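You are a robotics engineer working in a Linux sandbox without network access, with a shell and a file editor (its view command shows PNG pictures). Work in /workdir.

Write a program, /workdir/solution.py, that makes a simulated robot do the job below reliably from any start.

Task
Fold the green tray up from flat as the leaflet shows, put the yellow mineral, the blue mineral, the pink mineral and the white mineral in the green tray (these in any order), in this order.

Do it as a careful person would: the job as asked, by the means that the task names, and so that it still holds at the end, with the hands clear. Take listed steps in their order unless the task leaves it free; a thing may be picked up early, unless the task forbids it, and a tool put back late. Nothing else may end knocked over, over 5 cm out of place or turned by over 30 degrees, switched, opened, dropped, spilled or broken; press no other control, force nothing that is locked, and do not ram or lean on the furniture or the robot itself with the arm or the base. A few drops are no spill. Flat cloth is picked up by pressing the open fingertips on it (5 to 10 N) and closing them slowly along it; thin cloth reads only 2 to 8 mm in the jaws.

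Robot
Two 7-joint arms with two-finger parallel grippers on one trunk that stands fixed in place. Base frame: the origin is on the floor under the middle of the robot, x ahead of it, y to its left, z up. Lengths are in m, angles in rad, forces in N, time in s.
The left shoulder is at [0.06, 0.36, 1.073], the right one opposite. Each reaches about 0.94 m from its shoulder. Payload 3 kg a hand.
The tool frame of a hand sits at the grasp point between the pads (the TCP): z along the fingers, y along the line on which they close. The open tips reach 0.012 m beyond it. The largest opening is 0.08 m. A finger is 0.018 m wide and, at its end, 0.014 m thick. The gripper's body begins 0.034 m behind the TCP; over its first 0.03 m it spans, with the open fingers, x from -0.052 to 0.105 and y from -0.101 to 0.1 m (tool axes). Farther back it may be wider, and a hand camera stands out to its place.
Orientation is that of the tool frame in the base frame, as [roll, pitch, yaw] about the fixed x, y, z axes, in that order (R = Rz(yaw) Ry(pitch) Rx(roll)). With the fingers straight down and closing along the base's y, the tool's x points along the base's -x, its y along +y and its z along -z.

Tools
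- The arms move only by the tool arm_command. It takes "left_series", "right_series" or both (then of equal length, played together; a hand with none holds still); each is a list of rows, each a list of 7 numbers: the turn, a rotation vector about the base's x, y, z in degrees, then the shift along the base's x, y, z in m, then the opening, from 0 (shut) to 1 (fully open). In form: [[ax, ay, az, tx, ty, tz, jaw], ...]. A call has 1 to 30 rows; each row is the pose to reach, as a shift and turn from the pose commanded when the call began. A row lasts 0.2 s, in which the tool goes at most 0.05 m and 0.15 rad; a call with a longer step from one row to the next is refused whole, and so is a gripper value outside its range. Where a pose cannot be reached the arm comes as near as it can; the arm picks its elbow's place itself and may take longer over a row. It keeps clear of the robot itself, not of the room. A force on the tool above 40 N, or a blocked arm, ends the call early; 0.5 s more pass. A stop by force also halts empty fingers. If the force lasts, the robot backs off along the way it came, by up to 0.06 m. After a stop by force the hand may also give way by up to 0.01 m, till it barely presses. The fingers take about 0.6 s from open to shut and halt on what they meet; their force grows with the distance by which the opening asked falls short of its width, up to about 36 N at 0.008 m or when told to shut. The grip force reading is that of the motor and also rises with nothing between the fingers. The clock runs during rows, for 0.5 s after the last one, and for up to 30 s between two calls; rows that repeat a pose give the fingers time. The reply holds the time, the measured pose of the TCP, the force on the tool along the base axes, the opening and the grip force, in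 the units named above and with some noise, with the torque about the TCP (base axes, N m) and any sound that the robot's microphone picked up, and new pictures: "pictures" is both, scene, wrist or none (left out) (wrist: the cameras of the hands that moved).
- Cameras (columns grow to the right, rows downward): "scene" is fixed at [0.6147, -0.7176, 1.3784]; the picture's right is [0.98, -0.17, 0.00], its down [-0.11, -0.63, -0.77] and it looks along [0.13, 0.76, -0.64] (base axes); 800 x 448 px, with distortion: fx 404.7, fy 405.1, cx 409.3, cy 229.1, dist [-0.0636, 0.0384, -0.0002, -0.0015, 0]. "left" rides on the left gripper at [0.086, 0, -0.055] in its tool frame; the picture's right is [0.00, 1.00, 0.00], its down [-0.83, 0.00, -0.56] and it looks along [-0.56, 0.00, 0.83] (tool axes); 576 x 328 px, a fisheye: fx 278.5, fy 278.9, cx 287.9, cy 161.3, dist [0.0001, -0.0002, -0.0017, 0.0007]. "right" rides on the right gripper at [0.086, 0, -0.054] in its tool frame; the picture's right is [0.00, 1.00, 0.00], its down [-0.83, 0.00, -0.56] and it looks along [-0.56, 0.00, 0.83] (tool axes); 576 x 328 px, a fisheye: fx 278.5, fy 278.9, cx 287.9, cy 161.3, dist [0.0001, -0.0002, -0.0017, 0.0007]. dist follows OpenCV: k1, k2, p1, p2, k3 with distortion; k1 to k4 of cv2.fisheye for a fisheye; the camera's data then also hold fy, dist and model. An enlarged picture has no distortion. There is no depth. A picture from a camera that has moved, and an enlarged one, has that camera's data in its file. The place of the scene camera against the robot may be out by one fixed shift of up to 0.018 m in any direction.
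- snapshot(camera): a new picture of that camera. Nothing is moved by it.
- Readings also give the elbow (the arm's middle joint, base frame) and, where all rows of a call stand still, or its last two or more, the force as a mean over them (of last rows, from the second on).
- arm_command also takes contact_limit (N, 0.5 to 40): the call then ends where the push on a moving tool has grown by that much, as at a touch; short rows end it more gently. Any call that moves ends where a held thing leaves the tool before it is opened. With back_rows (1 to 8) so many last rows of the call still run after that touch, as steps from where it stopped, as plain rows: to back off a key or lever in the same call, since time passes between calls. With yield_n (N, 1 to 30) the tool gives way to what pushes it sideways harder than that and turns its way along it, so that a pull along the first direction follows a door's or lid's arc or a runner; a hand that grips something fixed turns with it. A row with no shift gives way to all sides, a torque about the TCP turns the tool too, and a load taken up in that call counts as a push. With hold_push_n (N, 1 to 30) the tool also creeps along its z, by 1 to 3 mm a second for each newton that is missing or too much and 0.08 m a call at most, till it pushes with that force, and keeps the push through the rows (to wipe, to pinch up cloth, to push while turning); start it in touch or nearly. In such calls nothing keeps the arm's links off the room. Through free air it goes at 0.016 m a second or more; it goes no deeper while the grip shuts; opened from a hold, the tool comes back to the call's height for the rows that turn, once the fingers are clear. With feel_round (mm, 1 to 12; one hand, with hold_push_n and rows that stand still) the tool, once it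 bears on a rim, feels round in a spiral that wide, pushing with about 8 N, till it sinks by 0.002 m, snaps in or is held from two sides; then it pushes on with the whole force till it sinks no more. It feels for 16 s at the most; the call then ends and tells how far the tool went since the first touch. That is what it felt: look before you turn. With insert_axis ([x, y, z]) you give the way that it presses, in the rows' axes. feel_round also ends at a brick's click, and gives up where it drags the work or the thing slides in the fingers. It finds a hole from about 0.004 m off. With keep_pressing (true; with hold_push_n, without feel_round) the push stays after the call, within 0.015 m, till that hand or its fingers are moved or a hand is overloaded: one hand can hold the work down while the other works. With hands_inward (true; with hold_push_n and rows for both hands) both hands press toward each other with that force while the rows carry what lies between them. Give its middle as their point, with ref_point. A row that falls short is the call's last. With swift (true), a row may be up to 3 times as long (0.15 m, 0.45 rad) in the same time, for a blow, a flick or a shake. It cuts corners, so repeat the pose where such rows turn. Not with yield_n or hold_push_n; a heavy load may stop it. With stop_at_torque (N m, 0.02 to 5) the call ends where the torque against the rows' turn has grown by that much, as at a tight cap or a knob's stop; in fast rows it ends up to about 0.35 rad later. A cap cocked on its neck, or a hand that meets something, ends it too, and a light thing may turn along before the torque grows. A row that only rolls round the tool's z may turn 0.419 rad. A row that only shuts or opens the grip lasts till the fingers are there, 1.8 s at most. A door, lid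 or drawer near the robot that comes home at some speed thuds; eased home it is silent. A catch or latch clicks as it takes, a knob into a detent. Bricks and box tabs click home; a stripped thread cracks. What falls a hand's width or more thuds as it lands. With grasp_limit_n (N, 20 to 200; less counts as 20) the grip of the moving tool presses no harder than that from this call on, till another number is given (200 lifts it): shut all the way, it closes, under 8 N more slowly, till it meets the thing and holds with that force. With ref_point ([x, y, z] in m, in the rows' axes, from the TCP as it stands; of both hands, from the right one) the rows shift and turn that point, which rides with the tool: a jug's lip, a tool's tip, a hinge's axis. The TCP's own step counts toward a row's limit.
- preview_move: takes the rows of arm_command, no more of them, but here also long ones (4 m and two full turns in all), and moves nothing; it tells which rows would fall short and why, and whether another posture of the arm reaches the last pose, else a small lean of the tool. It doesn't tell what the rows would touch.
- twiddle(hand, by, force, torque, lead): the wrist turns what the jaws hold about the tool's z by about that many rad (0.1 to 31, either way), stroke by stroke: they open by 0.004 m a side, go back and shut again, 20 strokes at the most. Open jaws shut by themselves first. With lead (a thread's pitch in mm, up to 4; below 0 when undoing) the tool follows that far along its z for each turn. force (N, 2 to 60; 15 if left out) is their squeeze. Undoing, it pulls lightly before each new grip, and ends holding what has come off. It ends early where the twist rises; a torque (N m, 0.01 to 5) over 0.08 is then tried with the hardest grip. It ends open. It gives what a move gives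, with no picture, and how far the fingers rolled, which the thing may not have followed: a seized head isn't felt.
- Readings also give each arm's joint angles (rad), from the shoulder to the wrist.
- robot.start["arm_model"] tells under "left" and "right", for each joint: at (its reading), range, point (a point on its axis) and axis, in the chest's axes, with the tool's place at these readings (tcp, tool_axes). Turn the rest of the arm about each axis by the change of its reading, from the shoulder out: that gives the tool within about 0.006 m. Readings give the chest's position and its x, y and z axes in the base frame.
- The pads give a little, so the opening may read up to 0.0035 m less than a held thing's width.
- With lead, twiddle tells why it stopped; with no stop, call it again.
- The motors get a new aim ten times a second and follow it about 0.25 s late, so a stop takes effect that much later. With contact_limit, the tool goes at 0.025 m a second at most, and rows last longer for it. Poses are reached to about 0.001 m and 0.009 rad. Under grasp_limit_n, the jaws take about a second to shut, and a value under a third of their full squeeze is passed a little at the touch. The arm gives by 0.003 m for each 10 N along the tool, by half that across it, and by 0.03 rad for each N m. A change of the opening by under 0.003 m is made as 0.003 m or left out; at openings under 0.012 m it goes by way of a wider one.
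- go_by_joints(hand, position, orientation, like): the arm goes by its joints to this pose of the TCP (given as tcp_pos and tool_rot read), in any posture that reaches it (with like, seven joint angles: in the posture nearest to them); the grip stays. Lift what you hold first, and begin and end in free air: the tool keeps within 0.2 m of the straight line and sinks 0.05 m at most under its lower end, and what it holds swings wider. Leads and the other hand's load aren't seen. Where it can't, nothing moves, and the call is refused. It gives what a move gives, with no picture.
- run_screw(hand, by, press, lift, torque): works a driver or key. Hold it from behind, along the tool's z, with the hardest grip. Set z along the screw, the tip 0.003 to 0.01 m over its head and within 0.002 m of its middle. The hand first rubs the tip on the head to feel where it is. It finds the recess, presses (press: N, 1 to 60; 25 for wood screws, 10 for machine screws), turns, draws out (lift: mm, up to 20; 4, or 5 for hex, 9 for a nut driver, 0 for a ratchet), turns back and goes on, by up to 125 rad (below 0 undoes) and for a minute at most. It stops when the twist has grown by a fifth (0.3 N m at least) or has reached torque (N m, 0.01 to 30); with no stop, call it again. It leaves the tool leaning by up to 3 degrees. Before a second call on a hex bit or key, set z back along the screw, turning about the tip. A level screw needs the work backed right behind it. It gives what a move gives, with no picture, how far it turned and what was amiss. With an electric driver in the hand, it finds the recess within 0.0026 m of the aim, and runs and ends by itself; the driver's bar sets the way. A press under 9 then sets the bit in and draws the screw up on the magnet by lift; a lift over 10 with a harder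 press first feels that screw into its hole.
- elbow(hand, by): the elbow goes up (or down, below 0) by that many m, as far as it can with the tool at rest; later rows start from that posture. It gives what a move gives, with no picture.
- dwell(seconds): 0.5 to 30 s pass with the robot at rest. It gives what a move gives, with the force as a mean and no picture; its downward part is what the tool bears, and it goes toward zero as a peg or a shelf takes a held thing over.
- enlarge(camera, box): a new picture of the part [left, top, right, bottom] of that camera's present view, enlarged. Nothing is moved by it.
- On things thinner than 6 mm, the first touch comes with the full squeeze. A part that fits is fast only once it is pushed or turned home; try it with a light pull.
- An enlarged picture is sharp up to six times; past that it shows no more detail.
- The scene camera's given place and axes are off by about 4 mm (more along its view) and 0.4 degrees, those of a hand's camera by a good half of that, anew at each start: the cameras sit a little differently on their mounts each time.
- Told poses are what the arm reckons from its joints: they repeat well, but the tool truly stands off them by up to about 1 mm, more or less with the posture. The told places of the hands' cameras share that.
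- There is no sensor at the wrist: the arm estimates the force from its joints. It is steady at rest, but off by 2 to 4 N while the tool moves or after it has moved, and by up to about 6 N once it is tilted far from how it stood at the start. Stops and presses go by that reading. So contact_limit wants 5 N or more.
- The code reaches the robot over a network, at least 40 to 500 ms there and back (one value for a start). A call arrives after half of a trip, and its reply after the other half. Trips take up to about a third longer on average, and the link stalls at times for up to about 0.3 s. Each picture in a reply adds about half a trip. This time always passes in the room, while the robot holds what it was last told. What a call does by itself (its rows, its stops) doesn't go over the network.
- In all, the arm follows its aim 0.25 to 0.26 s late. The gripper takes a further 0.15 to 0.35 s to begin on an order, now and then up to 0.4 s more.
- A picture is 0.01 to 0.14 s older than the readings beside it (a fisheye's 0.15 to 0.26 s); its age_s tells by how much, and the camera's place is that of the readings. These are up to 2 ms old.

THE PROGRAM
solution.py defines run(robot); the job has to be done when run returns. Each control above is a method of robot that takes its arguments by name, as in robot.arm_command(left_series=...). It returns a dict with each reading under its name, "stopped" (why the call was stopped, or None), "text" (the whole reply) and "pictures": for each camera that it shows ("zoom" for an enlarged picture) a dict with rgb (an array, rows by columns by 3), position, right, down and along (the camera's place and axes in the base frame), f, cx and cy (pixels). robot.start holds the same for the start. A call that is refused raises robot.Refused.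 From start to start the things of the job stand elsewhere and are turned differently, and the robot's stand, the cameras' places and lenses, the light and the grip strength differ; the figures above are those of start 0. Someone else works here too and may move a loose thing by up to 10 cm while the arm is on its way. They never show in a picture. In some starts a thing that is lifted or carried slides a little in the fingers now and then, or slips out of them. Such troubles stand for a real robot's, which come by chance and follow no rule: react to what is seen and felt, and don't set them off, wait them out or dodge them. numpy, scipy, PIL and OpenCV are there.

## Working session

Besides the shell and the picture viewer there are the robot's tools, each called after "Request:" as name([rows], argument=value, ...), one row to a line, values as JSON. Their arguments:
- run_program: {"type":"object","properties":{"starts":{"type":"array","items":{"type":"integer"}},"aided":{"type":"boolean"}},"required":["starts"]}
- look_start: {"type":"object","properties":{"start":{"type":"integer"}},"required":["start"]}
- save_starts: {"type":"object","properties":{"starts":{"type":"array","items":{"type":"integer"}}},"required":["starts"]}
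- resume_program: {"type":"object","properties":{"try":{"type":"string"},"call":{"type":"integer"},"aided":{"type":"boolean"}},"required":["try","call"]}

Start 0 reads:
time: 0.0
left_tcp_pos: [0.5842, 0.1821, 0.9992]
left_tool_rot: [3.141, -0.002, -3.142]
left_wrist_force: [0.0, 0.0, 0.0]
left_ft_torque: [0.0, 0.0, 0.0]
left_finger_gap: 0.08
left_finger_force: 0.2
left_joint angles: [0.208, 0.099, 0.12, 2.14, -0.016, 0.906, 0.337]
left_elbow: [0.1688, 0.3271, 1.3789]
right_tcp_pos: [0.4743, -0.2205, 1.0223]
right_tool_rot: [3.141, 0.0, -3.141]
right_wrist_force: [0.0, 0.0, 0.0]
right_ft_torque: [0.0, 0.0, 0.0]
right_finger_gap: 0.08
right_finger_force: 0.1
right_joint angles: [0.162, -0.274, 0.159, 2.501, 0.054, 0.911, 0.283]
right_elbow: [0.051, -0.3481, 1.399]
chest position: [-0.0001, -0.0001, 1.0729]
chest axes: [[1.0, 0.0, 0.0], [0.0, 1.0, 0.0], [0.0, 0.0, 1.0]]
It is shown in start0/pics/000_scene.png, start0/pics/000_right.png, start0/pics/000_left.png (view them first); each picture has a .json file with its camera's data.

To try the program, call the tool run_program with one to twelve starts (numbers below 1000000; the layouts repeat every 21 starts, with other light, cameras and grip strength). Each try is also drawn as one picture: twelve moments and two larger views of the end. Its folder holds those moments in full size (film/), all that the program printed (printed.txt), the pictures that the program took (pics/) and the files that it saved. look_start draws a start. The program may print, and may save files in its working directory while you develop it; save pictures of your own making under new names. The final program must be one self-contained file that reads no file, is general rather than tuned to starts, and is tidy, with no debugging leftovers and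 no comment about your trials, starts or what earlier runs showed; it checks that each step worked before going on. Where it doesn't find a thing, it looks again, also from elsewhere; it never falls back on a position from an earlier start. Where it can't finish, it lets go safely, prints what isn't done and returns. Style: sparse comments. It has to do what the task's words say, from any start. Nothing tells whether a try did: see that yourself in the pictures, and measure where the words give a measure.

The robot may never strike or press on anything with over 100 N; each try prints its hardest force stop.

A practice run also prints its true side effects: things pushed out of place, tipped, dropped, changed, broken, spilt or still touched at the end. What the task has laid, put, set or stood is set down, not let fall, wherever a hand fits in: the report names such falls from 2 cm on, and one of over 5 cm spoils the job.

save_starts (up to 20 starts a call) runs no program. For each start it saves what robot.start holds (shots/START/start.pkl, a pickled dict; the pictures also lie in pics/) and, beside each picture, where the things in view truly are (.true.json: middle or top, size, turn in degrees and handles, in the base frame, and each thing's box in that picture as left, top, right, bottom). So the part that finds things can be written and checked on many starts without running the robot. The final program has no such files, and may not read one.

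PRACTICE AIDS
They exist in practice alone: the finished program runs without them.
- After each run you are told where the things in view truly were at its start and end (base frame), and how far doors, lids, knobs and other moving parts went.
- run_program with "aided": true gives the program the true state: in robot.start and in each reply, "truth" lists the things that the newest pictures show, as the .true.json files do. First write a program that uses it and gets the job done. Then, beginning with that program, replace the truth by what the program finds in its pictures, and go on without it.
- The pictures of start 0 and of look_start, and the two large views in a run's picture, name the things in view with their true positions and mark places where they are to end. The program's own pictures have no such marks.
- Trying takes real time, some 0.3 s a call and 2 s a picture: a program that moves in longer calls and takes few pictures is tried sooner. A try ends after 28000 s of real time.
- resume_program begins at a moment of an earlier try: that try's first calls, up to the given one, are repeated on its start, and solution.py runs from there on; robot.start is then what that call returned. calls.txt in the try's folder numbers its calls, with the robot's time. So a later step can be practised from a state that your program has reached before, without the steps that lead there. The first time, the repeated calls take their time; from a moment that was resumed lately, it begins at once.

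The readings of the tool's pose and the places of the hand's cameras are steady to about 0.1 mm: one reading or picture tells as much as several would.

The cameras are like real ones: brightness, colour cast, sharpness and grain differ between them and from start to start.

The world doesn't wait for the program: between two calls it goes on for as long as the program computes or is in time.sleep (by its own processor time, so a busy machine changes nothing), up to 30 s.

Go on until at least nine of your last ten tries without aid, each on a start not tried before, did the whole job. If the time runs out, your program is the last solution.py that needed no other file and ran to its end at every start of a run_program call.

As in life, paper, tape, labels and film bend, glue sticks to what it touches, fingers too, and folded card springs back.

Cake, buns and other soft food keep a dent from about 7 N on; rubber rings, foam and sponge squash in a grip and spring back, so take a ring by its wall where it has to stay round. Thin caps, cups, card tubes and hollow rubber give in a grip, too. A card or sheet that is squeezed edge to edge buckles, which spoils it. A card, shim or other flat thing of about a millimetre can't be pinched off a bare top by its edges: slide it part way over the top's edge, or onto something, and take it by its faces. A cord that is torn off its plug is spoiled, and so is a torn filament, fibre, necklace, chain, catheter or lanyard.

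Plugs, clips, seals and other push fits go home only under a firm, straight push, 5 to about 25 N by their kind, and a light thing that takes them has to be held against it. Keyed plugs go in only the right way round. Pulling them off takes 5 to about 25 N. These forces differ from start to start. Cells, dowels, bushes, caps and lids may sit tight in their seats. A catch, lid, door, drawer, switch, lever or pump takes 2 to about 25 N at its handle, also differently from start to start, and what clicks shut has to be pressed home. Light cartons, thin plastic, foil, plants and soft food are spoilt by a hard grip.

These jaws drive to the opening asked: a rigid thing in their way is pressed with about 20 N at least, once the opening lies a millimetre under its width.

```bash
cd /workdir; ls -laR . | head -50; for f in start0/pics/*.json; do echo $f; cat $f; echo; done; nproc; free -g; python3 -V; pip list 2>/dev/null
```

```text
.:
total 16
drwxr-xr-x  4 agent agent 4096 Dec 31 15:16 .
drwxr-xr-x 22 root  root  4096 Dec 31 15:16 ..
drwxr-xr-x  2 agent agent 4096 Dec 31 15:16 pics
drwxr-xr-x  3 agent agent 4096 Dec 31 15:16 start0

./pics:
total 8
drwxr-xr-x 2 agent agent 4096 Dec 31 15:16 .
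drwxr-xr-x 4 agent agent 4096 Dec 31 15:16 ..

./start0:
total 12
drwxr-xr-x 3 agent agent 4096 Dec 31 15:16 .
drwxr-xr-x 4 agent agent 4096 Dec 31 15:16 ..
drwxr-xr-x 2 agent agent 4096 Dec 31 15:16 pics

./start0/pics:
total 1036
drwxr-xr-x 2 agent agent   4096 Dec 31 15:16 .
drwxr-xr-x 3 agent agent   4096 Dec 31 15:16 ..
-rw-r--r-- 1 agent agent    270 Jan  1  1970 000_left.json
-rw-r--r-- 1 agent agent 294757 Jan  1  1970 000_left.png
-rw-r--r-- 1 agent agent    274 Jan  1  1970 000_right.json
-rw-r--r-- 1 agent agent 262905 Jan  1  1970 000_right.png
-rw-r--r-- 1 agent agent    278 Jan  1  1970 000_scene.json
-rw-r--r-- 1 agent agent 475396 Jan  1  1970 000_scene.png
start0/pics/000_left.json
{"position": [0.4988, 0.1822, 1.0545], "right": [0.0015, 1.0, 0.0], "down": [0.8282, -0.0013, 0.5604], "along": [0.5604, -0.0008, -0.8282], "f": 278.5, "cx": 287.9, "cy": 161.3, "fy": 278.9, "dist": [0.0001, -0.0002, -0.0017, 0.0007], "model": "fisheye", "age_s": 0.194}
start0/pics/000_right.json
{"position": [0.3888, -0.2206, 1.077], "right": [0.0011, 1.0, -0.0001], "down": [0.8268, -0.0008, 0.5624], "along": [0.5624, -0.0007, -0.8268], "f": 278.5, "cx": 287.9, "cy": 161.3, "fy": 278.9, "dist": [0.0001, -0.0002, -0.0017, 0.0007], "model": "fisheye", "age_s": 0.205}
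start0/pics/000_scene.json
{"position": [0.6147, -0.7176, 1.3784], "right": [0.985, -0.1728, 0.0], "down": [-0.1104, -0.6293, -0.7693], "along": [0.1329, 0.7577, -0.6389], "f": 404.7, "cx": 409.3, "cy": 229.1, "fy": 405.1, "dist": [-0.0636, 0.0384, -0.0002, -0.0015, 0], "model": "radial", "age_s": 0.048}
2
               total        used        free      shared  buff/cache   available
Mem:               3           0           3           0           0           3
Swap:              0           0           0
Python 3.13.15
```

View /workdir/start0/pics/000_scene.png

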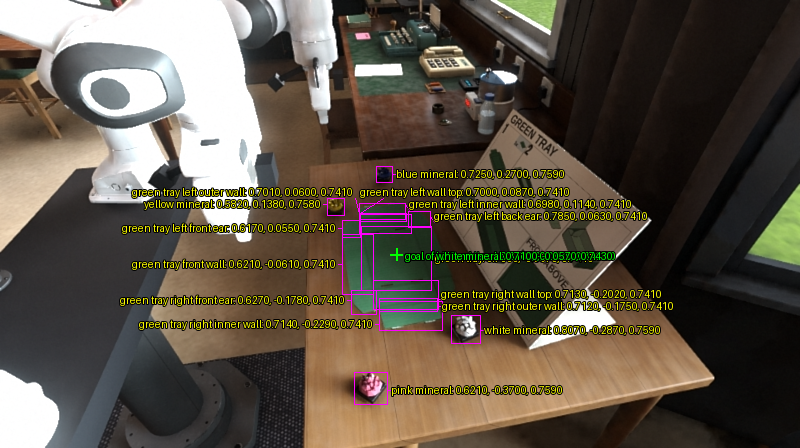

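View /workdir/start0/pics/000_right.png

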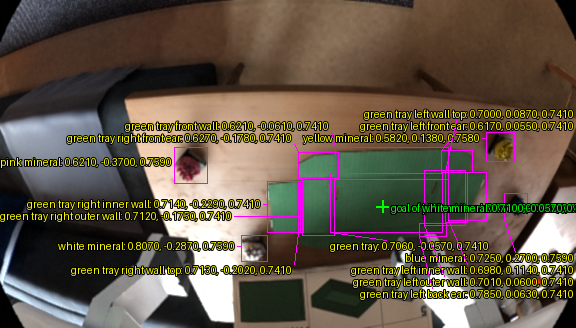

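View /workdir/start0/pics/000_left.png

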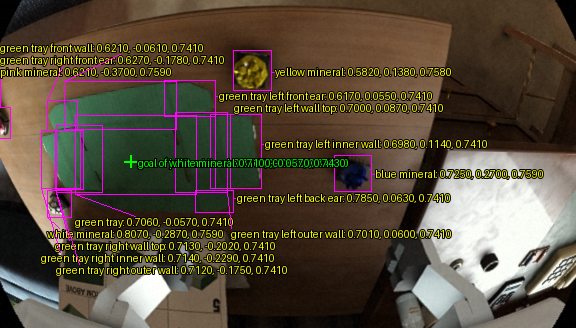

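Request:
save_starts(starts=[0,1,2,3,4,5,6,7,8,9,10,11,12,13,14,15,16,17,18,19])

```text
shots/0: start.pkl, pics/000_scene.true.json, pics/000_right.true.json, pics/000_left.true.json
shots/1: start.pkl, pics/000_scene.true.json, pics/000_right.true.json, pics/000_left.true.json
shots/2: start.pkl, pics/000_scene.true.json, pics/000_right.true.json, pics/000_left.true.json
shots/3: start.pkl, pics/000_scene.true.json, pics/000_right.true.json, pics/000_left.true.json
shots/4: start.pkl, pics/000_scene.true.json, pics/000_right.true.json, pics/000_left.true.json
shots/5: start.pkl, pics/000_scene.true.json, pics/000_right.true.json, pics/000_left.true.json
shots/6: start.pkl, pics/000_scene.true.json, pics/000_right.true.json, pics/000_left.true.json
shots/7: start.pkl, pics/000_scene.true.json, pics/000_right.true.json, pics/000_left.true.json
shots/8: start.pkl, pics/000_scene.true.json, pics/000_right.true.json, pics/000_left.true.json
shots/9: start.pkl, pics/000_scene.true.json, pics/000_right.true.json, pics/000_left.true.json
shots/10: start.pkl, pics/000_scene.true.json, pics/000_right.true.json, pics/000_left.true.json
shots/11: start.pkl, pics/000_scene.true.json, pics/000_right.true.json, pics/000_left.true.json
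shots/12: start.pkl, pics/000_scene.true.json, pics/000_right.true.json, pics/000_left.true.json
shots/13: start.pkl, pics/000_scene.true.json, pics/000_right.true.json, pics/000_left.true.json
shots/14: start.pkl, pics/000_scene.true.json, pics/000_right.true.json, pics/000_left.true.json
shots/15: start.pkl, pics/000_scene.true.json, pics/000_right.true.json, pics/000_left.true.json
shots/16: start.pkl, pics/000_scene.true.json, pics/000_right.true.json, pics/000_left.true.json
shots/17: start.pkl, pics/000_scene.true.json, pics/000_right.true.json, pics/000_left.true.json
shots/18: start.pkl, pics/000_scene.true.json, pics/000_right.true.json, pics/000_left.true.json
shots/19: start.pkl, pics/000_scene.true.json, pics/000_right.true.json, pics/000_left.true.json
```

```bash
cd /workdir; ls -R shots/0; cat shots/0/pics/000_scene.true.json; echo; python3 -c "
import pickle
d=pickle.load(open('shots/0/start.pkl','rb'))
for k,v in d.items():
    if k=='pictures':
        for c,p in v.items(): print(c,{a:(b if a!='rgb' else b.shape) for a,b in p.items()})
    else: print(k,repr(v))
"; python3 -c "
import cv2,scipy,numpy,PIL;print(cv2.__version__,scipy.__version__,numpy.__version__,PIL.__version__)
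try:
    import matplotlib;print('mpl')
except Exception as e: print(e)"
```

```text
shots/0:
pics
start.pkl

shots/0/pics:
000_left.json
000_left.png
000_left.true.json
000_right.json
000_right.png
000_right.true.json
000_scene.json
000_scene.png
000_scene.true.json
{"time_s": 0.0, "things": [{"name": "green tray", "centre": [0.706, -0.057, 0.741], "size": [0.186, 0.123, 0.003], "yaw": -87.0, "tilt": 0, "foot_top_z": [0.74, 0.743], "box": [361, 226, 431, 290]}, {"name": "yellow mineral", "centre": [0.582, 0.138, 0.758], "size": [0.039, 0.039, 0.036], "yaw": -100.0, "tilt": 0, "foot_top_z": [0.74, 0.776], "box": [327, 198, 344, 215]}, {"name": "green tray inside", "top": [0.71, -0.057, 0.743], "size": [0.142, 0.096], "yaw": -87.0}, {"name": "blue mineral", "centre": [0.725, 0.27, 0.759], "size": [0.039, 0.039, 0.038], "yaw": -111.0, "tilt": 0, "foot_top_z": [0.74, 0.778], "box": [376, 166, 392, 182]}, {"name": "pink mineral", "centre": [0.621, -0.37, 0.759], "size": [0.038, 0.039, 0.038], "yaw": -134.0, "tilt": 0, "foot_top_z": [0.74, 0.778], "box": [354, 372, 387, 404]}, {"name": "white mineral", "centre": [0.807, -0.287, 0.759], "size": [0.039, 0.038, 0.037], "yaw": -75.0, "tilt": 0, "foot_top_z": [0.74, 0.777], "box": [451, 315, 480, 343]}, {"name": "green tray left front ear", "centre": [0.617, 0.055, 0.741], "handles": [[0.62, 0.078, 0.741]], "moves": "turns", "axis": [1.0, 0.05, 0.0], "pivot": [0.616, 0.028, 0.741], "now": 0.0, "shut_open": [90.0, 0.0], "box": [342, 220, 360, 237]}, {"name": "green tray left inner wall", "centre": [0.698, 0.114, 0.741], "handles": [[0.698, 0.13, 0.741]], "moves": "turns", "axis": [1.0, 0.05, 0.0], "pivot": [0.7, 0.09, 0.741], "now": 0.0, "shut_open": [90.0, 0.0], "box": [359, 203, 405, 219]}, {"name": "green tray left wall top", "centre":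 [0.7, 0.087, 0.741], "moves": "turns", "axis": [1.0, 0.05, 0.0], "pivot": [0.7, 0.084, 0.741], "now": 0.0, "shut_open": [90.0, 0.0], "box": [360, 213, 406, 221]}, {"name": "green tray left outer wall", "centre": [0.701, 0.06, 0.741], "moves": "turns", "axis": [1.0, 0.05, 0.0], "pivot": [0.702, 0.036, 0.741], "now": 0.0, "shut_open": [90.0, 0.0], "box": [359, 214, 411, 233]}, {"name": "green tray right front ear", "centre": [0.627, -0.178, 0.741], "handles": [[0.632, -0.2, 0.741]], "moves": "turns", "axis": [-1.0, -0.05, 0.0], "pivot": [0.624, -0.151, 0.741], "now": 0.0, "shut_open": [90.0, 0.0], "box": [351, 290, 376, 314]}, {"name": "green tray left back ear", "centre": [0.785, 0.063, 0.741], "handles": [[0.78, 0.085, 0.741]], "moves": "turns", "axis": [1.0, 0.05, 0.0], "pivot": [0.788, 0.036, 0.741], "now": 0.0, "shut_open": [90.0, 0.0], "box": [408, 211, 430, 227]}, {"name": "green tray front wall", "centre": [0.621, -0.061, 0.741], "moves": "turns", "axis": [-0.05, 1.0, 0.0], "pivot": [0.645, -0.06, 0.741], "now": 0.0, "shut_open": [90.0, 0.0], "box": [342, 234, 373, 294]}, {"name": "green tray right wall top", "centre": [0.713, -0.202, 0.741], "moves": "turns", "axis": [-1.0, -0.05, 0.0], "pivot": [0.713, -0.199, 0.741], "now": 0.0, "shut_open": [90.0, 0.0], "box": [379, 298, 437, 311]}, {"name": "green tray right inner wall", "centre": [0.714, -0.229, 0.741], "handles": [[0.715, -0.245, 0.741]], "moves": "turns", "axis": [-1.0, -0.05, 0.0], "pivot": [0.713, -0.205, 0.741], "now": 0.0, "shut_open": [90.0, 0.0], "box": [379, 301, 442, 330]}, {"name": "green tray right outer wall", "centre": [0.712, -0.175, 0.741], "moves": "turns", "axis": [-1.0, -0.05, 0.0], "pivot": [0.71, -0.151, 0.741], "now": 0.0, "shut_open": [90.0, 0.0], "box": [373, 280, 438, 309]}]}
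stopped None
text 'time: 0.0\nleft_tcp_pos: [0.5842, 0.1821, 0.9992]\nleft_tool_rot: [3.141, -0.002, -3.142]\nleft_wrist_force: [0.0, 0.0, 0.0]\nleft_ft_torque: [0.0, 0.0, 0.0]\nleft_finger_gap: 0.08\nleft_finger_force: 0.2\nleft_joint angles: [0.208, 0.099, 0.12, 2.14, -0.016, 0.906, 0.337]\nleft_elbow: [0.1688, 0.3271, 1.3789]\nright_tcp_pos: [0.4743, -0.2205, 1.0223]\nright_tool_rot: [3.141, 0.0, -3.141]\nright_wrist_force: [0.0, 0.0, 0.0]\nright_ft_torque: [0.0, 0.0, 0.0]\nright_finger_gap: 0.08\nright_finger_force: 0.1\nright_joint angles: [0.162, -0.274, 0.159, 2.501, 0.054, 0.911, 0.283]\nright_elbow: [0.051, -0.3481, 1.399]\nchest position: [-0.0001, -0.0001, 1.0729]\nchest axes: [[1.0, 0.0, 0.0], [0.0, 1.0, 0.0], [0.0, 0.0, 1.0]]'
time 0.0
left_tcp_pos [0.5842, 0.1821, 0.9992]
left_tool_rot [3.141, -0.002, -3.142]
left_wrist_force [0.0, 0.0, 0.0]
left_ft_torque [0.0, 0.0, 0.0]
left_finger_gap 0.08
left_finger_force 0.2
left_joint angles [0.208, 0.099, 0.12, 2.14, -0.016, 0.906, 0.337]
left_elbow [0.1688, 0.3271, 1.3789]
right_tcp_pos [0.4743, -0.2205, 1.0223]
right_tool_rot [3.141, 0.0, -3.141]
right_wrist_force [0.0, 0.0, 0.0]
right_ft_torque [0.0, 0.0, 0.0]
right_finger_gap 0.08
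right_finger_force 0.1
right_joint angles [0.162, -0.274, 0.159, 2.501, 0.054, 0.911, 0.283]
right_elbow [0.051, -0.3481, 1.399]
chest position [-0.0001, -0.0001, 1.0729]
chest axes [[1.0, 0.0, 0.0], [0.0, 1.0, 0.0], [0.0, 0.0, 1.0]]
scene {'position': array([ 0.6147, -0.7176,  1.3784]), 'right': array([ 0.985 , -0.1728,  0.    ]), 'down': array([-0.1104, -0.6293, -0.7693]), 'along': array([ 0.1329,  0.7577, -0.6389]), 'f': 404.7, 'cx': 409.3, 'cy': 229.1, 'fy': 405.1, 'dist': array([-0.0636,  0.0384, -0.0002, -0.0015,  0.    ]), 'model': 'radial', 'age_s': 0.048, 'rgb': (448, 800, 3)}
right {'position': array([ 0.3888, -0.2206,  1.077 ]), 'right': array([ 1.1e-03,  1.0e+00, -1.0e-04]), 'down': array([ 8.268e-01, -8.000e-04,  5.624e-01]), 'along': array([ 5.624e-01, -7.000e-04, -8.268e-01]), 'f': 278.5, 'cx': 287.9, 'cy': 161.3, 'fy': 278.9, 'dist': array([ 0.0001, -0.0002, -0.0017,  0.0007]), 'model': 'fisheye', 'age_s': 0.205, 'rgb': (328, 576, 3)}
left {'position': array([0.4988, 0.1822, 1.0545]), 'right': array([0.0015, 1.    , 0.    ]), 'down': array([ 0.8282, -0.0013,  0.5604]), 'along': array([ 5.604e-01, -8.000e-04, -8.282e-01]), 'f': 278.5, 'cx': 287.9, 'cy': 161.3, 'fy': 278.9, 'dist': array([ 0.0001, -0.0002, -0.0017,  0.0007]), 'model': 'fisheye', 'age_s': 0.194, 'rgb': (328, 576, 3)}
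arm_model {'left': {'at': [0.20839, 0.10001, 0.12095, 2.13925, -0.01518, 0.90548, 0.33772], 'range': [[-2.86234, 2.86234], [-1.72788, 1.72788], [-2.86234, 2.86234], [0.10472, 3.03687], [-2.86234, 2.86234], [-0.57596, 3.12414], [-3.64774, 2.07694]], 'point': [[0.06, 0.36, 0.0], [0.06, 0.36, 0.0], [0.0908, 0.3535, 0.3144], [0.1685, 0.3269, 0.3063], [0.5016, 0.2111, 0.1333], [0.5016, 0.2111, 0.1333], [0.5844, 0.182, 0.0261]], 'axis': [[0.0, 0.0, -1.0], [0.2068, 0.9784, 0.0], [-0.0976, 0.0206, -0.995], [0.3227, 0.9464, -0.012], [-0.7409, 0.2605, 0.6191], [0.3316, 0.9434, -0.0002], [0.0021, -0.0005, 1.0]], 'slides': [False, False, False, False, False, False, False], 'tcp': [0.5842, 0.1821, -0.0739], 'tool_axes': [[-1.0, 0.0003, 0.0021], [0.0003, 1.0, 0.0005], [-0.0021, 0.0005, -1.0]]}, 'right': {'at': [0.16301, -0.27349, 0.159, 2.50088, 0.05411, 0.91124, 0.28292], 'range': [[-2.86234, 2.86234], [-1.72788, 1.72788], [-2.86234, 2.86234], [0.10472, 3.03687], [-2.86234, 2.86234], [-0.57596, 3.12414], [-3.64774, 2.07694]], 'point': [[0.06, -0.36, 0.0], [0.06, -0.36, 0.0], [-0.0242, -0.3739, 0.3043], [0.0511, -0.3482, 0.3263], [0.3897, -0.2451, 0.1562], [0.3897, -0.2451, 0.1562], [0.4743, -0.2205, 0.0492]], 'axis': [[0.0, 0.0, 1.0], [-0.1624, 0.9867, 0.0], [-0.2665, -0.0439, 0.9628], [-0.3107, 0.9495, -0.0428], [0.759, 0.2208, -0.6125], [-0.2794, 0.9602, -0.0001], [0.0004, 0.0001, -1.0]], 'slides': [False, False, False, False, False, False, False], 'tcp': [0.4743, -0.2205, -0.0508], 'tool_axes': [[-1.0, -0.0002, -0.0004], [-0.0002, 1.0, 0.0001], [0.0004, 0.0001, -1.0]]}}
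4.12.0 1.16.1 2.3.5 12.3.0
No module named 'matplotlib'
```

View /workdir/shots/0/pics/000_scene.png

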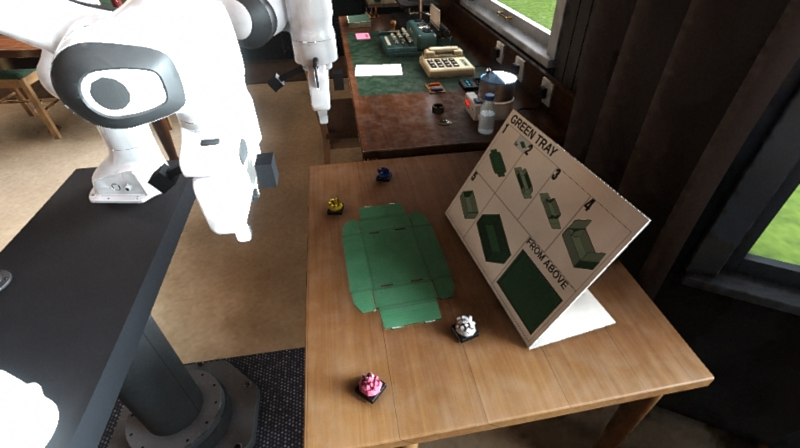

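```bash
cd /workdir; mkdir -p tmp; cat > tmp/mont.py <<'E'
import cv2,numpy as np,sys
def mont(files,cols,out,scale=1.0):
    ims=[cv2.imread(f) for f in files]
    ims=[cv2.resize(i,None,fx=scale,fy=scale,interpolation=cv2.INTER_AREA if scale<1 else cv2.INTER_CUBIC) for i in ims]
    h=max(i.shape[0] for i in ims);w=max(i.shape[1] for i in ims)
    rows=(len(ims)+cols-1)//cols
    M=np.zeros((rows*h,cols*w,3),np.uint8)
    for k,i in enumerate(ims):
        M[k//cols*h:k//cols*h+i.shape[0],k%cols*w:k%cols*w+i.shape[1]]=i
        cv2.putText(M,'/'.join(files[k].split('/')[-3:]).replace('pics/',''),(k%cols*w+4,k//cols*h+14),0,0.45,(0,255,255),1)
    cv2.imwrite(out,M)
if __name__=='__main__':
    mont(sys.argv[4:],int(sys.argv[2]),sys.argv[1],float(sys.argv[3]))
E
python3 tmp/mont.py tmp/m1.png 3 0.8 $(for i in 1 2 3 4 5 6 7 8 9; do echo shots/$i/pics/000_scene.png; done)
python3 tmp/mont.py tmp/m2.png 3 0.8 $(for i in 10 11 12 13 14 15 16 17 18 19; do echo shots/$i/pics/000_scene.png; done)
python3 - <<'E'
import json,pickle
for s in range(20):
    T={}
    for c in ['scene','left','right']:
        for t in json.load(open(f'shots/{s}/pics/000_{c}.true.json'))['things']: T[t['name']]=t
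    d=pickle.load(open(f'shots/{s}/start.pkl','rb'))
    print(s,d['left_tcp_pos'],d['right_tcp_pos'],d['chest position'],d['pictures']['scene']['position'])
    for n,t in T.items():
        if 'pivot' not in t: print('   ',n,t.get('centre',t.get('top')),t['size'],t['yaw'])
E
```

```text
0 [0.5842, 0.1821, 0.9992] [0.4743, -0.2205, 1.0223] [-0.0001, -0.0001, 1.0729] [ 0.6147 -0.7176  1.3784]
    green tray [0.706, -0.057, 0.741] [0.186, 0.123, 0.003] -87.0
    yellow mineral [0.582, 0.138, 0.758] [0.039, 0.039, 0.036] -100.0
    green tray inside [0.71, -0.057, 0.743] [0.142, 0.096] -87.0
    blue mineral [0.725, 0.27, 0.759] [0.039, 0.039, 0.038] -111.0
    pink mineral [0.621, -0.37, 0.759] [0.038, 0.039, 0.038] -134.0
    white mineral [0.807, -0.287, 0.759] [0.039, 0.038, 0.037] -75.0
1 [0.6496, 0.2072, 1.0142] [0.6076, -0.3137, 0.9805] [0.0002, -0.0003, 1.073] [ 4.1550e-01 -1.6000e-03  1.6769e+00]
    green tray [0.68, -0.069, 0.741] [0.186, 0.123, 0.003] -61.0
    yellow mineral [0.555, 0.264, 0.758] [0.039, 0.039, 0.036] -85.0
    green tray inside [0.683, -0.067, 0.743] [0.142, 0.096] -61.0
    blue mineral [0.811, 0.196, 0.759] [0.039, 0.039, 0.038] -123.0
    pink mineral [0.612, -0.345, 0.759] [0.038, 0.039, 0.038] -78.0
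    white mineral [0.711, -0.302, 0.759] [0.039, 0.038, 0.037] -62.0
2 [0.6008, 0.1848, 1.0562] [0.5023, -0.2577, 0.9936] [0.0, -0.0001, 1.0729] [ 0.1109 -1.6187  2.1238]
    green tray [0.693, -0.039, 0.741] [0.186, 0.123, 0.003] -54.0
    yellow mineral [0.628, 0.283, 0.758] [0.039, 0.039, 0.036] -55.0
    green tray inside [0.696, -0.036, 0.743] [0.142, 0.096] -54.0
    blue mineral [0.854, 0.174, 0.759] [0.039, 0.039, 0.038] -137.0
    pink mineral [0.648, -0.35, 0.759] [0.038, 0.039, 0.038] -105.0
    white mineral [0.752, -0.311, 0.759] [0.039, 0.038, 0.037] -91.0
3 [0.5374, 0.2349, 0.9733] [0.5403, -0.3027, 1.0553] [-0.0001, 0.0001, 1.073] [0.6298 0.8945 1.6385]
    green tray [0.693, -0.068, 0.741] [0.186, 0.123, 0.003] -76.0
    yellow mineral [0.687, 0.262, 0.758] [0.039, 0.039, 0.036] -109.0
    green tray inside [0.697, -0.067, 0.743] [0.142, 0.096] -76.0
    blue mineral [0.802, 0.241, 0.759] [0.039, 0.039, 0.038] -131.0
    pink mineral [0.594, -0.311, 0.759] [0.038, 0.039, 0.038] -77.0
    white mineral [0.756, -0.284, 0.759] [0.039, 0.038, 0.037] -97.0
4 [0.5559, 0.201, 1.038] [0.6383, -0.2789, 1.0316] [0.0, 0.0001, 1.0732] [0.4682 0.9657 1.4552]
    green tray [0.671, -0.047, 0.741] [0.186, 0.123, 0.003] -64.0
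    yellow mineral [0.561, 0.251, 0.758] [0.039, 0.039, 0.036] -87.0
    green tray inside [0.674, -0.046, 0.743] [0.142, 0.096] -64.0
    blue mineral [0.685, 0.202, 0.759] [0.039, 0.039, 0.038] -92.0
    pink mineral [0.601, -0.291, 0.759] [0.038, 0.039, 0.038] -88.0
    white mineral [0.681, -0.305, 0.759] [0.039, 0.038, 0.037] -62.0
5 [0.638, 0.2804, 1.008] [0.5767, -0.2587, 1.017] [0.0, -0.0001, 1.0729] [0.5588 0.1617 1.7008]
    green tray [0.734, -0.029, 0.741] [0.186, 0.123, 0.003] -101.0
    yellow mineral [0.587, 0.151, 0.758] [0.039, 0.039, 0.036] -57.0
    green tray inside [0.738, -0.03, 0.743] [0.142, 0.096] -101.0
    blue mineral [0.892, 0.123, 0.759] [0.039, 0.039, 0.038] -85.0
    pink mineral [0.6, -0.26, 0.759] [0.038, 0.039, 0.038] -123.0
    white mineral [0.747, -0.314, 0.759] [0.039, 0.038, 0.037] -39.0
6 [0.3737, 0.6389, 1.0041] [0.5564, -0.2349, 0.9839] [0.0, 0.0001, 1.0733] [ 0.3019 -1.254   1.9424]
    green tray [0.673, -0.03, 0.741] [0.186, 0.123, 0.003] -119.0
    yellow mineral [0.679, 0.297, 0.758] [0.039, 0.039, 0.036] -45.0
    green tray inside [0.677, -0.032, 0.743] [0.142, 0.096] -119.0
    blue mineral [0.775, 0.282, 0.759] [0.039, 0.039, 0.038] -76.0
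    pink mineral [0.579, -0.336, 0.759] [0.038, 0.039, 0.038] -99.0
    white mineral [0.858, -0.262, 0.759] [0.039, 0.038, 0.037] -40.0
7 [0.5603, 0.1743, 1.0203] [0.5392, -0.2654, 0.9978] [-0.0001, -0.0001, 1.0731] [ 0.6077 -0.5383  1.5718]
    green tray [0.72, -0.08, 0.741] [0.186, 0.123, 0.003] -92.0
    yellow mineral [0.63, 0.228, 0.758] [0.039, 0.039, 0.036] -90.0
    green tray inside [0.724, -0.08, 0.743] [0.142, 0.096] -92.0
    blue mineral [0.769, 0.227, 0.759] [0.039, 0.039, 0.038] -110.0
    pink mineral [0.606, -0.298, 0.759] [0.038, 0.039, 0.038] -61.0
    white mineral [0.748, -0.335, 0.759] [0.039, 0.038, 0.037] -39.0
8 [0.5188, 0.1069, 1.0403] [0.5291, -0.3187, 1.0685] [0.0001, -0.0, 1.0731] [0.5004 0.3995 1.5566]
    green tray [0.739, -0.075, 0.741] [0.186, 0.123, 0.003] -93.0
    yellow mineral [0.639, 0.184, 0.758] [0.039, 0.039, 0.036] -66.0
    green tray inside [0.743, -0.075, 0.743] [0.142, 0.096] -93.0
    blue mineral [0.716, 0.218, 0.759] [0.039, 0.039, 0.038] -123.0
    pink mineral [0.686, -0.375, 0.759] [0.038, 0.039, 0.038] -64.0
    white mineral [0.811, -0.361, 0.759] [0.039, 0.038, 0.037] -50.0
9 [0.4926, 0.2208, 1.0707] [0.4983, -0.2377, 0.9989] [-0.0, -0.0, 1.0729] [0.4962 0.5531 1.4949]
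    green tray [0.693, -0.068, 0.741] [0.186, 0.123, 0.003] -70.0
    yellow mineral [0.677, 0.29, 0.758] [0.039, 0.039, 0.036] -101.0
    green tray inside [0.697, -0.067, 0.743] [0.142, 0.096] -70.0
    blue mineral [0.815, 0.245, 0.759] [0.039, 0.039, 0.038] -101.0
    pink mineral [0.656, -0.312, 0.759] [0.038, 0.039, 0.038] -120.0
    white mineral [0.856, -0.332, 0.759] [0.039, 0.038, 0.037] -101.0
10 [0.5766, 0.1582, 0.9882] [0.5202, -0.3076, 0.9754] [0.0001, 0.0, 1.0731] [ 0.4476 -0.311   1.6878]
    green tray [0.697, -0.022, 0.741] [0.186, 0.123, 0.003] -117.0
    yellow mineral [0.575, 0.138, 0.758] [0.039, 0.039, 0.036] -95.0
    green tray inside [0.701, -0.024, 0.743] [0.142, 0.096] -117.0
    blue mineral [0.763, 0.288, 0.759] [0.039, 0.039, 0.038] -118.0
    pink mineral [0.686, -0.285, 0.759] [0.038, 0.039, 0.038] -116.0
    white mineral [0.68, -0.371, 0.759] [0.039, 0.038, 0.037] -78.0
11 [0.5979, 0.2295, 0.996] [0.5422, -0.3018, 0.9756] [0.0001, 0.0, 1.0728] [ 0.3608 -0.138   1.7003]
    green tray [0.728, -0.083, 0.741] [0.186, 0.123, 0.003] -68.0
    yellow mineral [0.592, 0.172, 0.758] [0.039, 0.039, 0.036] -103.0
    green tray inside [0.732, -0.082, 0.743] [0.142, 0.096] -68.0
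    blue mineral [0.635, 0.266, 0.759] [0.039, 0.039, 0.038] -121.0
    pink mineral [0.61, -0.329, 0.759] [0.038, 0.039, 0.038] -108.0
    white mineral [0.909, -0.311, 0.759] [0.039, 0.038, 0.037] -48.0
12 [0.552, 0.2326, 0.9758] [0.6384, -0.2844, 0.9812] [0.0001, -0.0001, 1.0729] [0.1621 1.0571 1.8844]
    green tray [0.729, -0.005, 0.741] [0.186, 0.123, 0.003] -81.0
    yellow mineral [0.659, 0.235, 0.758] [0.039, 0.039, 0.036] -101.0
    green tray inside [0.733, -0.004, 0.743] [0.142, 0.096] -81.0
    blue mineral [0.753, 0.235, 0.759] [0.039, 0.039, 0.038] -132.0
    pink mineral [0.57, -0.261, 0.759] [0.038, 0.039, 0.038] -111.0
    white mineral [0.744, -0.278, 0.759] [0.039, 0.038, 0.037] -72.0
13 [0.5502, 0.1699, 0.9924] [0.6199, -0.3214, 0.9972] [-0.0, 0.0001, 1.0729] [ 0.3706 -0.0228  1.7206]
    green tray [0.702, -0.057, 0.741] [0.186, 0.123, 0.003] -119.0
    yellow mineral [0.58, 0.211, 0.758] [0.039, 0.039, 0.036] -121.0
    green tray inside [0.706, -0.059, 0.743] [0.142, 0.096] -119.0
    blue mineral [0.742, 0.236, 0.759] [0.039, 0.039, 0.038] -111.0
    pink mineral [0.715, -0.324, 0.759] [0.038, 0.039, 0.038] -99.0
    white mineral [0.649, -0.312, 0.759] [0.039, 0.038, 0.037] -55.0
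14 [0.6248, 0.2701, 0.9918] [0.5553, -0.2402, 1.0243] [0.0, -0.0, 1.0731] [0.3813 0.0466 1.6648]
    green tray [0.672, -0.039, 0.741] [0.186, 0.123, 0.003] -73.0
    yellow mineral [0.603, 0.219, 0.758] [0.039, 0.039, 0.036] -82.0
    green tray inside [0.676, -0.038, 0.743] [0.142, 0.096] -73.0
    blue mineral [0.743, 0.212, 0.759] [0.039, 0.039, 0.038] -125.0
    pink mineral [0.615, -0.33, 0.759] [0.038, 0.039, 0.038] -72.0
    white mineral [0.759, -0.366, 0.759] [0.039, 0.038, 0.037] -46.0
15 [0.5273, 0.2515, 1.0671] [0.4633, -0.2332, 1.0222] [-0.0, 0.0001, 1.073] [0.1981 1.1037 1.9075]
    green tray [0.693, -0.07, 0.741] [0.186, 0.123, 0.003] -113.0
    yellow mineral [0.69, 0.278, 0.758] [0.039, 0.039, 0.036] -82.0
    green tray inside [0.697, -0.072, 0.743] [0.142, 0.096] -113.0
    blue mineral [0.765, 0.276, 0.759] [0.039, 0.039, 0.038] -92.0
    pink mineral [0.556, -0.346, 0.759] [0.038, 0.039, 0.038] -96.0
    white mineral [0.829, -0.234, 0.759] [0.039, 0.038, 0.037] -59.0
16 [0.6671, 0.2065, 1.0587] [0.5235, -0.2166, 1.0353] [0.0001, -0.0001, 1.0731] [ 0.5136 -0.5535  1.566 ]
    green tray [0.737, -0.031, 0.741] [0.186, 0.123, 0.003] -95.0
    yellow mineral [0.653, 0.224, 0.758] [0.039, 0.039, 0.036] -118.0
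    green tray inside [0.741, -0.031, 0.743] [0.142, 0.096] -95.0
    blue mineral [0.816, 0.25, 0.759] [0.039, 0.039, 0.038] -109.0
    pink mineral [0.602, -0.316, 0.759] [0.038, 0.039, 0.038] -114.0
    white mineral [0.791, -0.348, 0.759] [0.039, 0.038, 0.037] -101.0
17 [0.6023, 0.2595, 0.9941] [0.638, -0.2459, 1.0323] [-0.0, -0.0002, 1.0729] [ 0.4065 -0.6655  1.3813]
    green tray [0.719, -0.079, 0.741] [0.186, 0.123, 0.003] -58.0
    yellow mineral [0.692, 0.242, 0.758] [0.039, 0.039, 0.036] -74.0
    green tray inside [0.723, -0.077, 0.743] [0.142, 0.096] -58.0
    blue mineral [0.806, 0.27, 0.759] [0.039, 0.039, 0.038] -120.0
    pink mineral [0.567, -0.253, 0.759] [0.038, 0.039, 0.038] -59.0
    white mineral [0.712, -0.3, 0.759] [0.039, 0.038, 0.037] -90.0
18 [0.5052, 0.2464, 0.9825] [0.6354, -0.2286, 1.0735] [0.0002, 0.0, 1.0729] [0.7406 0.7028 1.2943]
    green tray [0.685, -0.006, 0.741] [0.186, 0.123, 0.003] -109.0
    yellow mineral [0.679, 0.253, 0.758] [0.039, 0.039, 0.036] -69.0
    green tray inside [0.688, -0.007, 0.743] [0.142, 0.096] -109.0
    blue mineral [0.782, 0.246, 0.759] [0.039, 0.039, 0.038] -106.0
    pink mineral [0.573, -0.232, 0.759] [0.038, 0.039, 0.038] -123.0
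    white mineral [0.845, -0.282, 0.759] [0.039, 0.038, 0.037] -92.0
19 [0.5307, 0.2122, 0.9721] [0.5249, -0.2857, 1.0795] [0.0001, 0.0001, 1.073] [0.4636 0.5792 1.4018]
    green tray [0.701, -0.092, 0.741] [0.186, 0.123, 0.003] -103.0
    yellow mineral [0.632, 0.218, 0.758] [0.039, 0.039, 0.036] -74.0
    green tray inside [0.705, -0.092, 0.743] [0.142, 0.096] -103.0
    blue mineral [0.764, 0.247, 0.759] [0.039, 0.039, 0.038] -120.0
    pink mineral [0.657, -0.324, 0.759] [0.038, 0.039, 0.038] -79.0
    white mineral [0.915, -0.279, 0.759] [0.039, 0.038, 0.037] -89.0
```

View /workdir/tmp/m1.png

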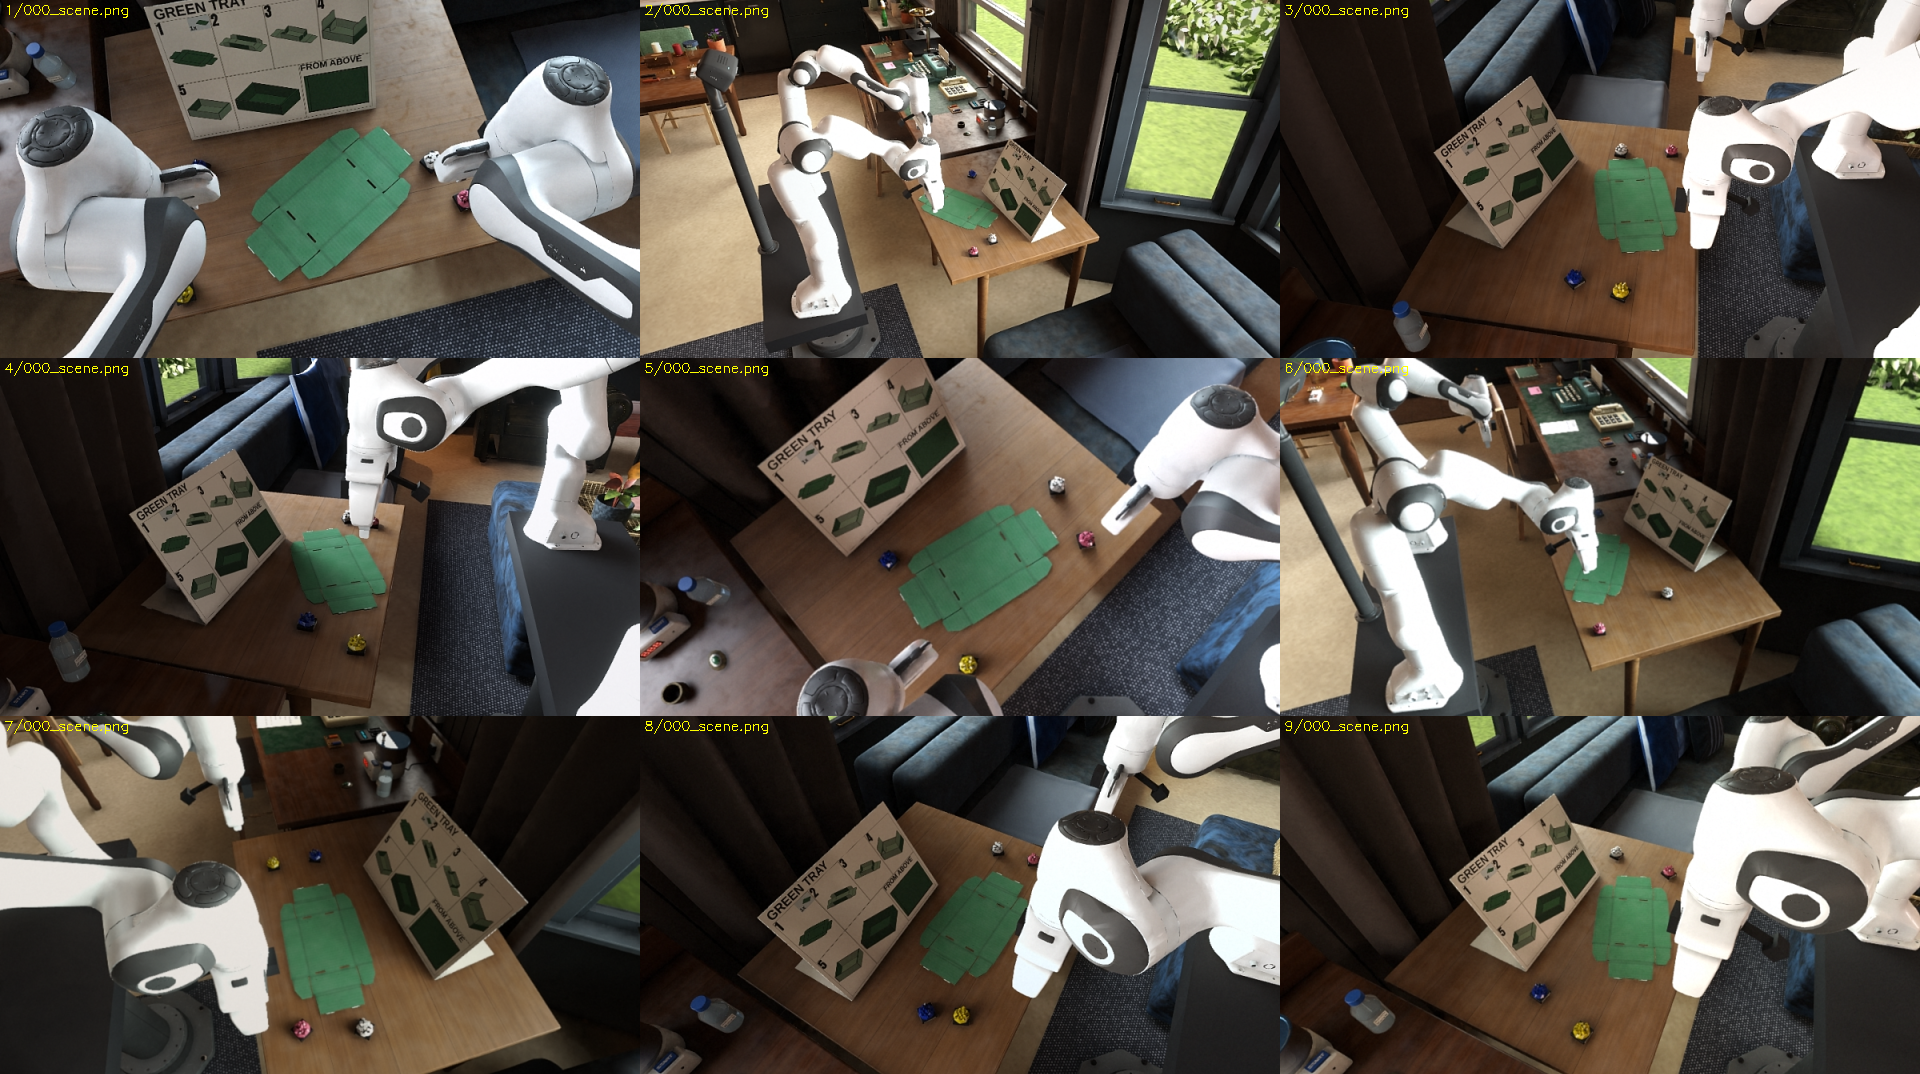

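View /workdir/tmp/m2.png

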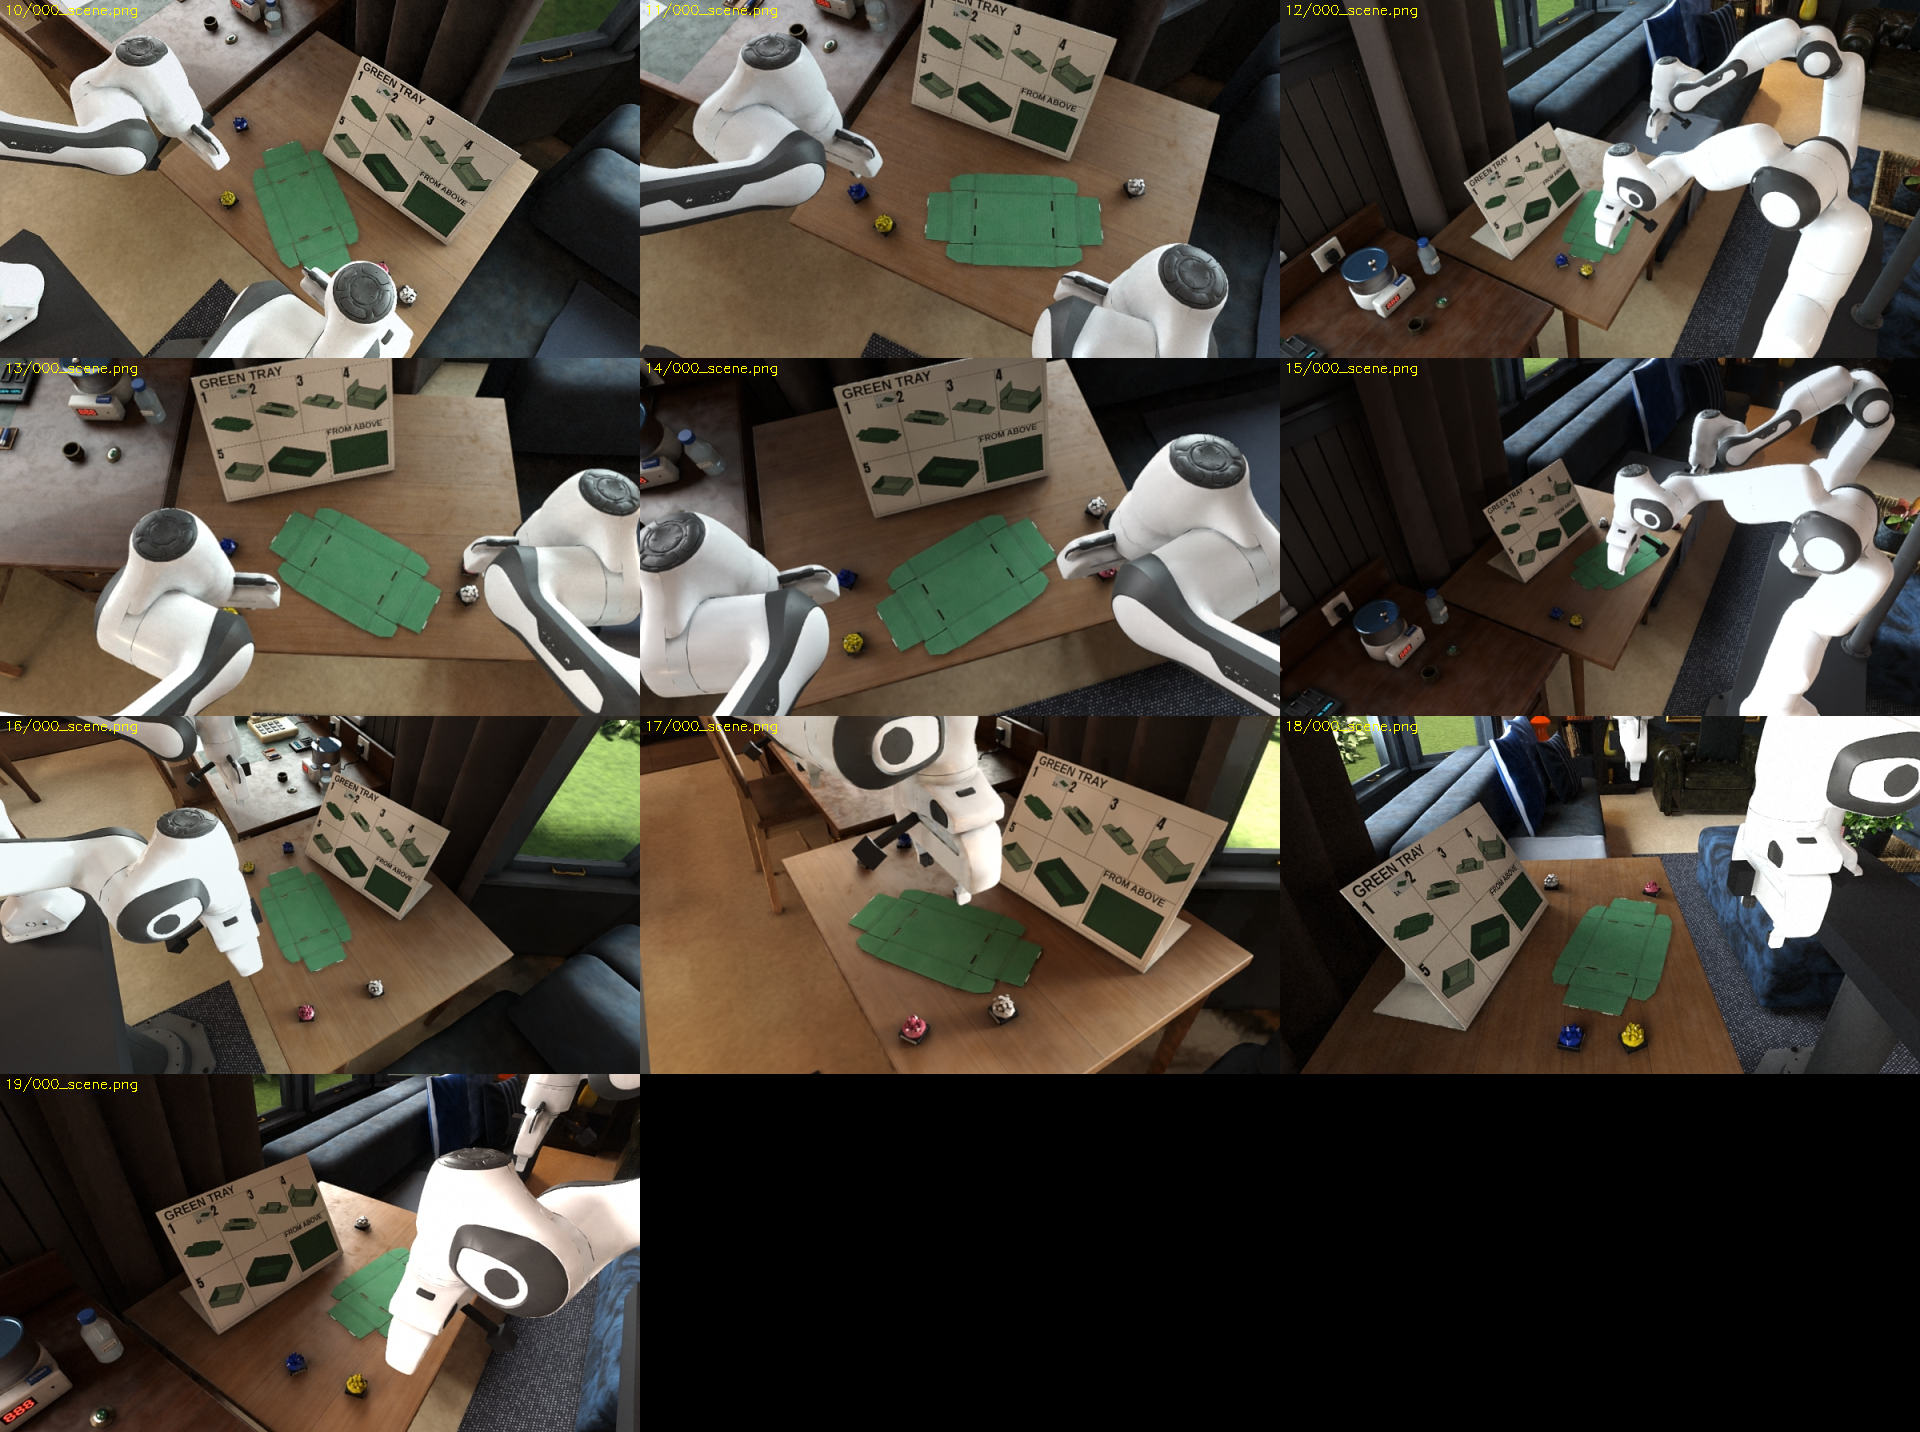

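```bash
cd /workdir; cat > solution.py <<'E'
import numpy as np, cv2, json
def run(robot):
    print([m for m in dir(robot) if not m.startswith('_')])
    print(json.dumps(robot.start.get('truth'))[:6000])
    boxes=[[240,0,520,200],[250,30,380,110],[370,10,500,90],[255,110,400,190],[290,190,530,380],[300,280,400,380],[430,190,530,290]]
    for b in boxes:
        r=robot.enlarge(camera='scene',box=b)
        p=r['pictures']['zoom']
        print(r['text']); print({k:(v if k!='rgb' else v.shape) for k,v in p.items()})
E
```

```text
(no output)
```

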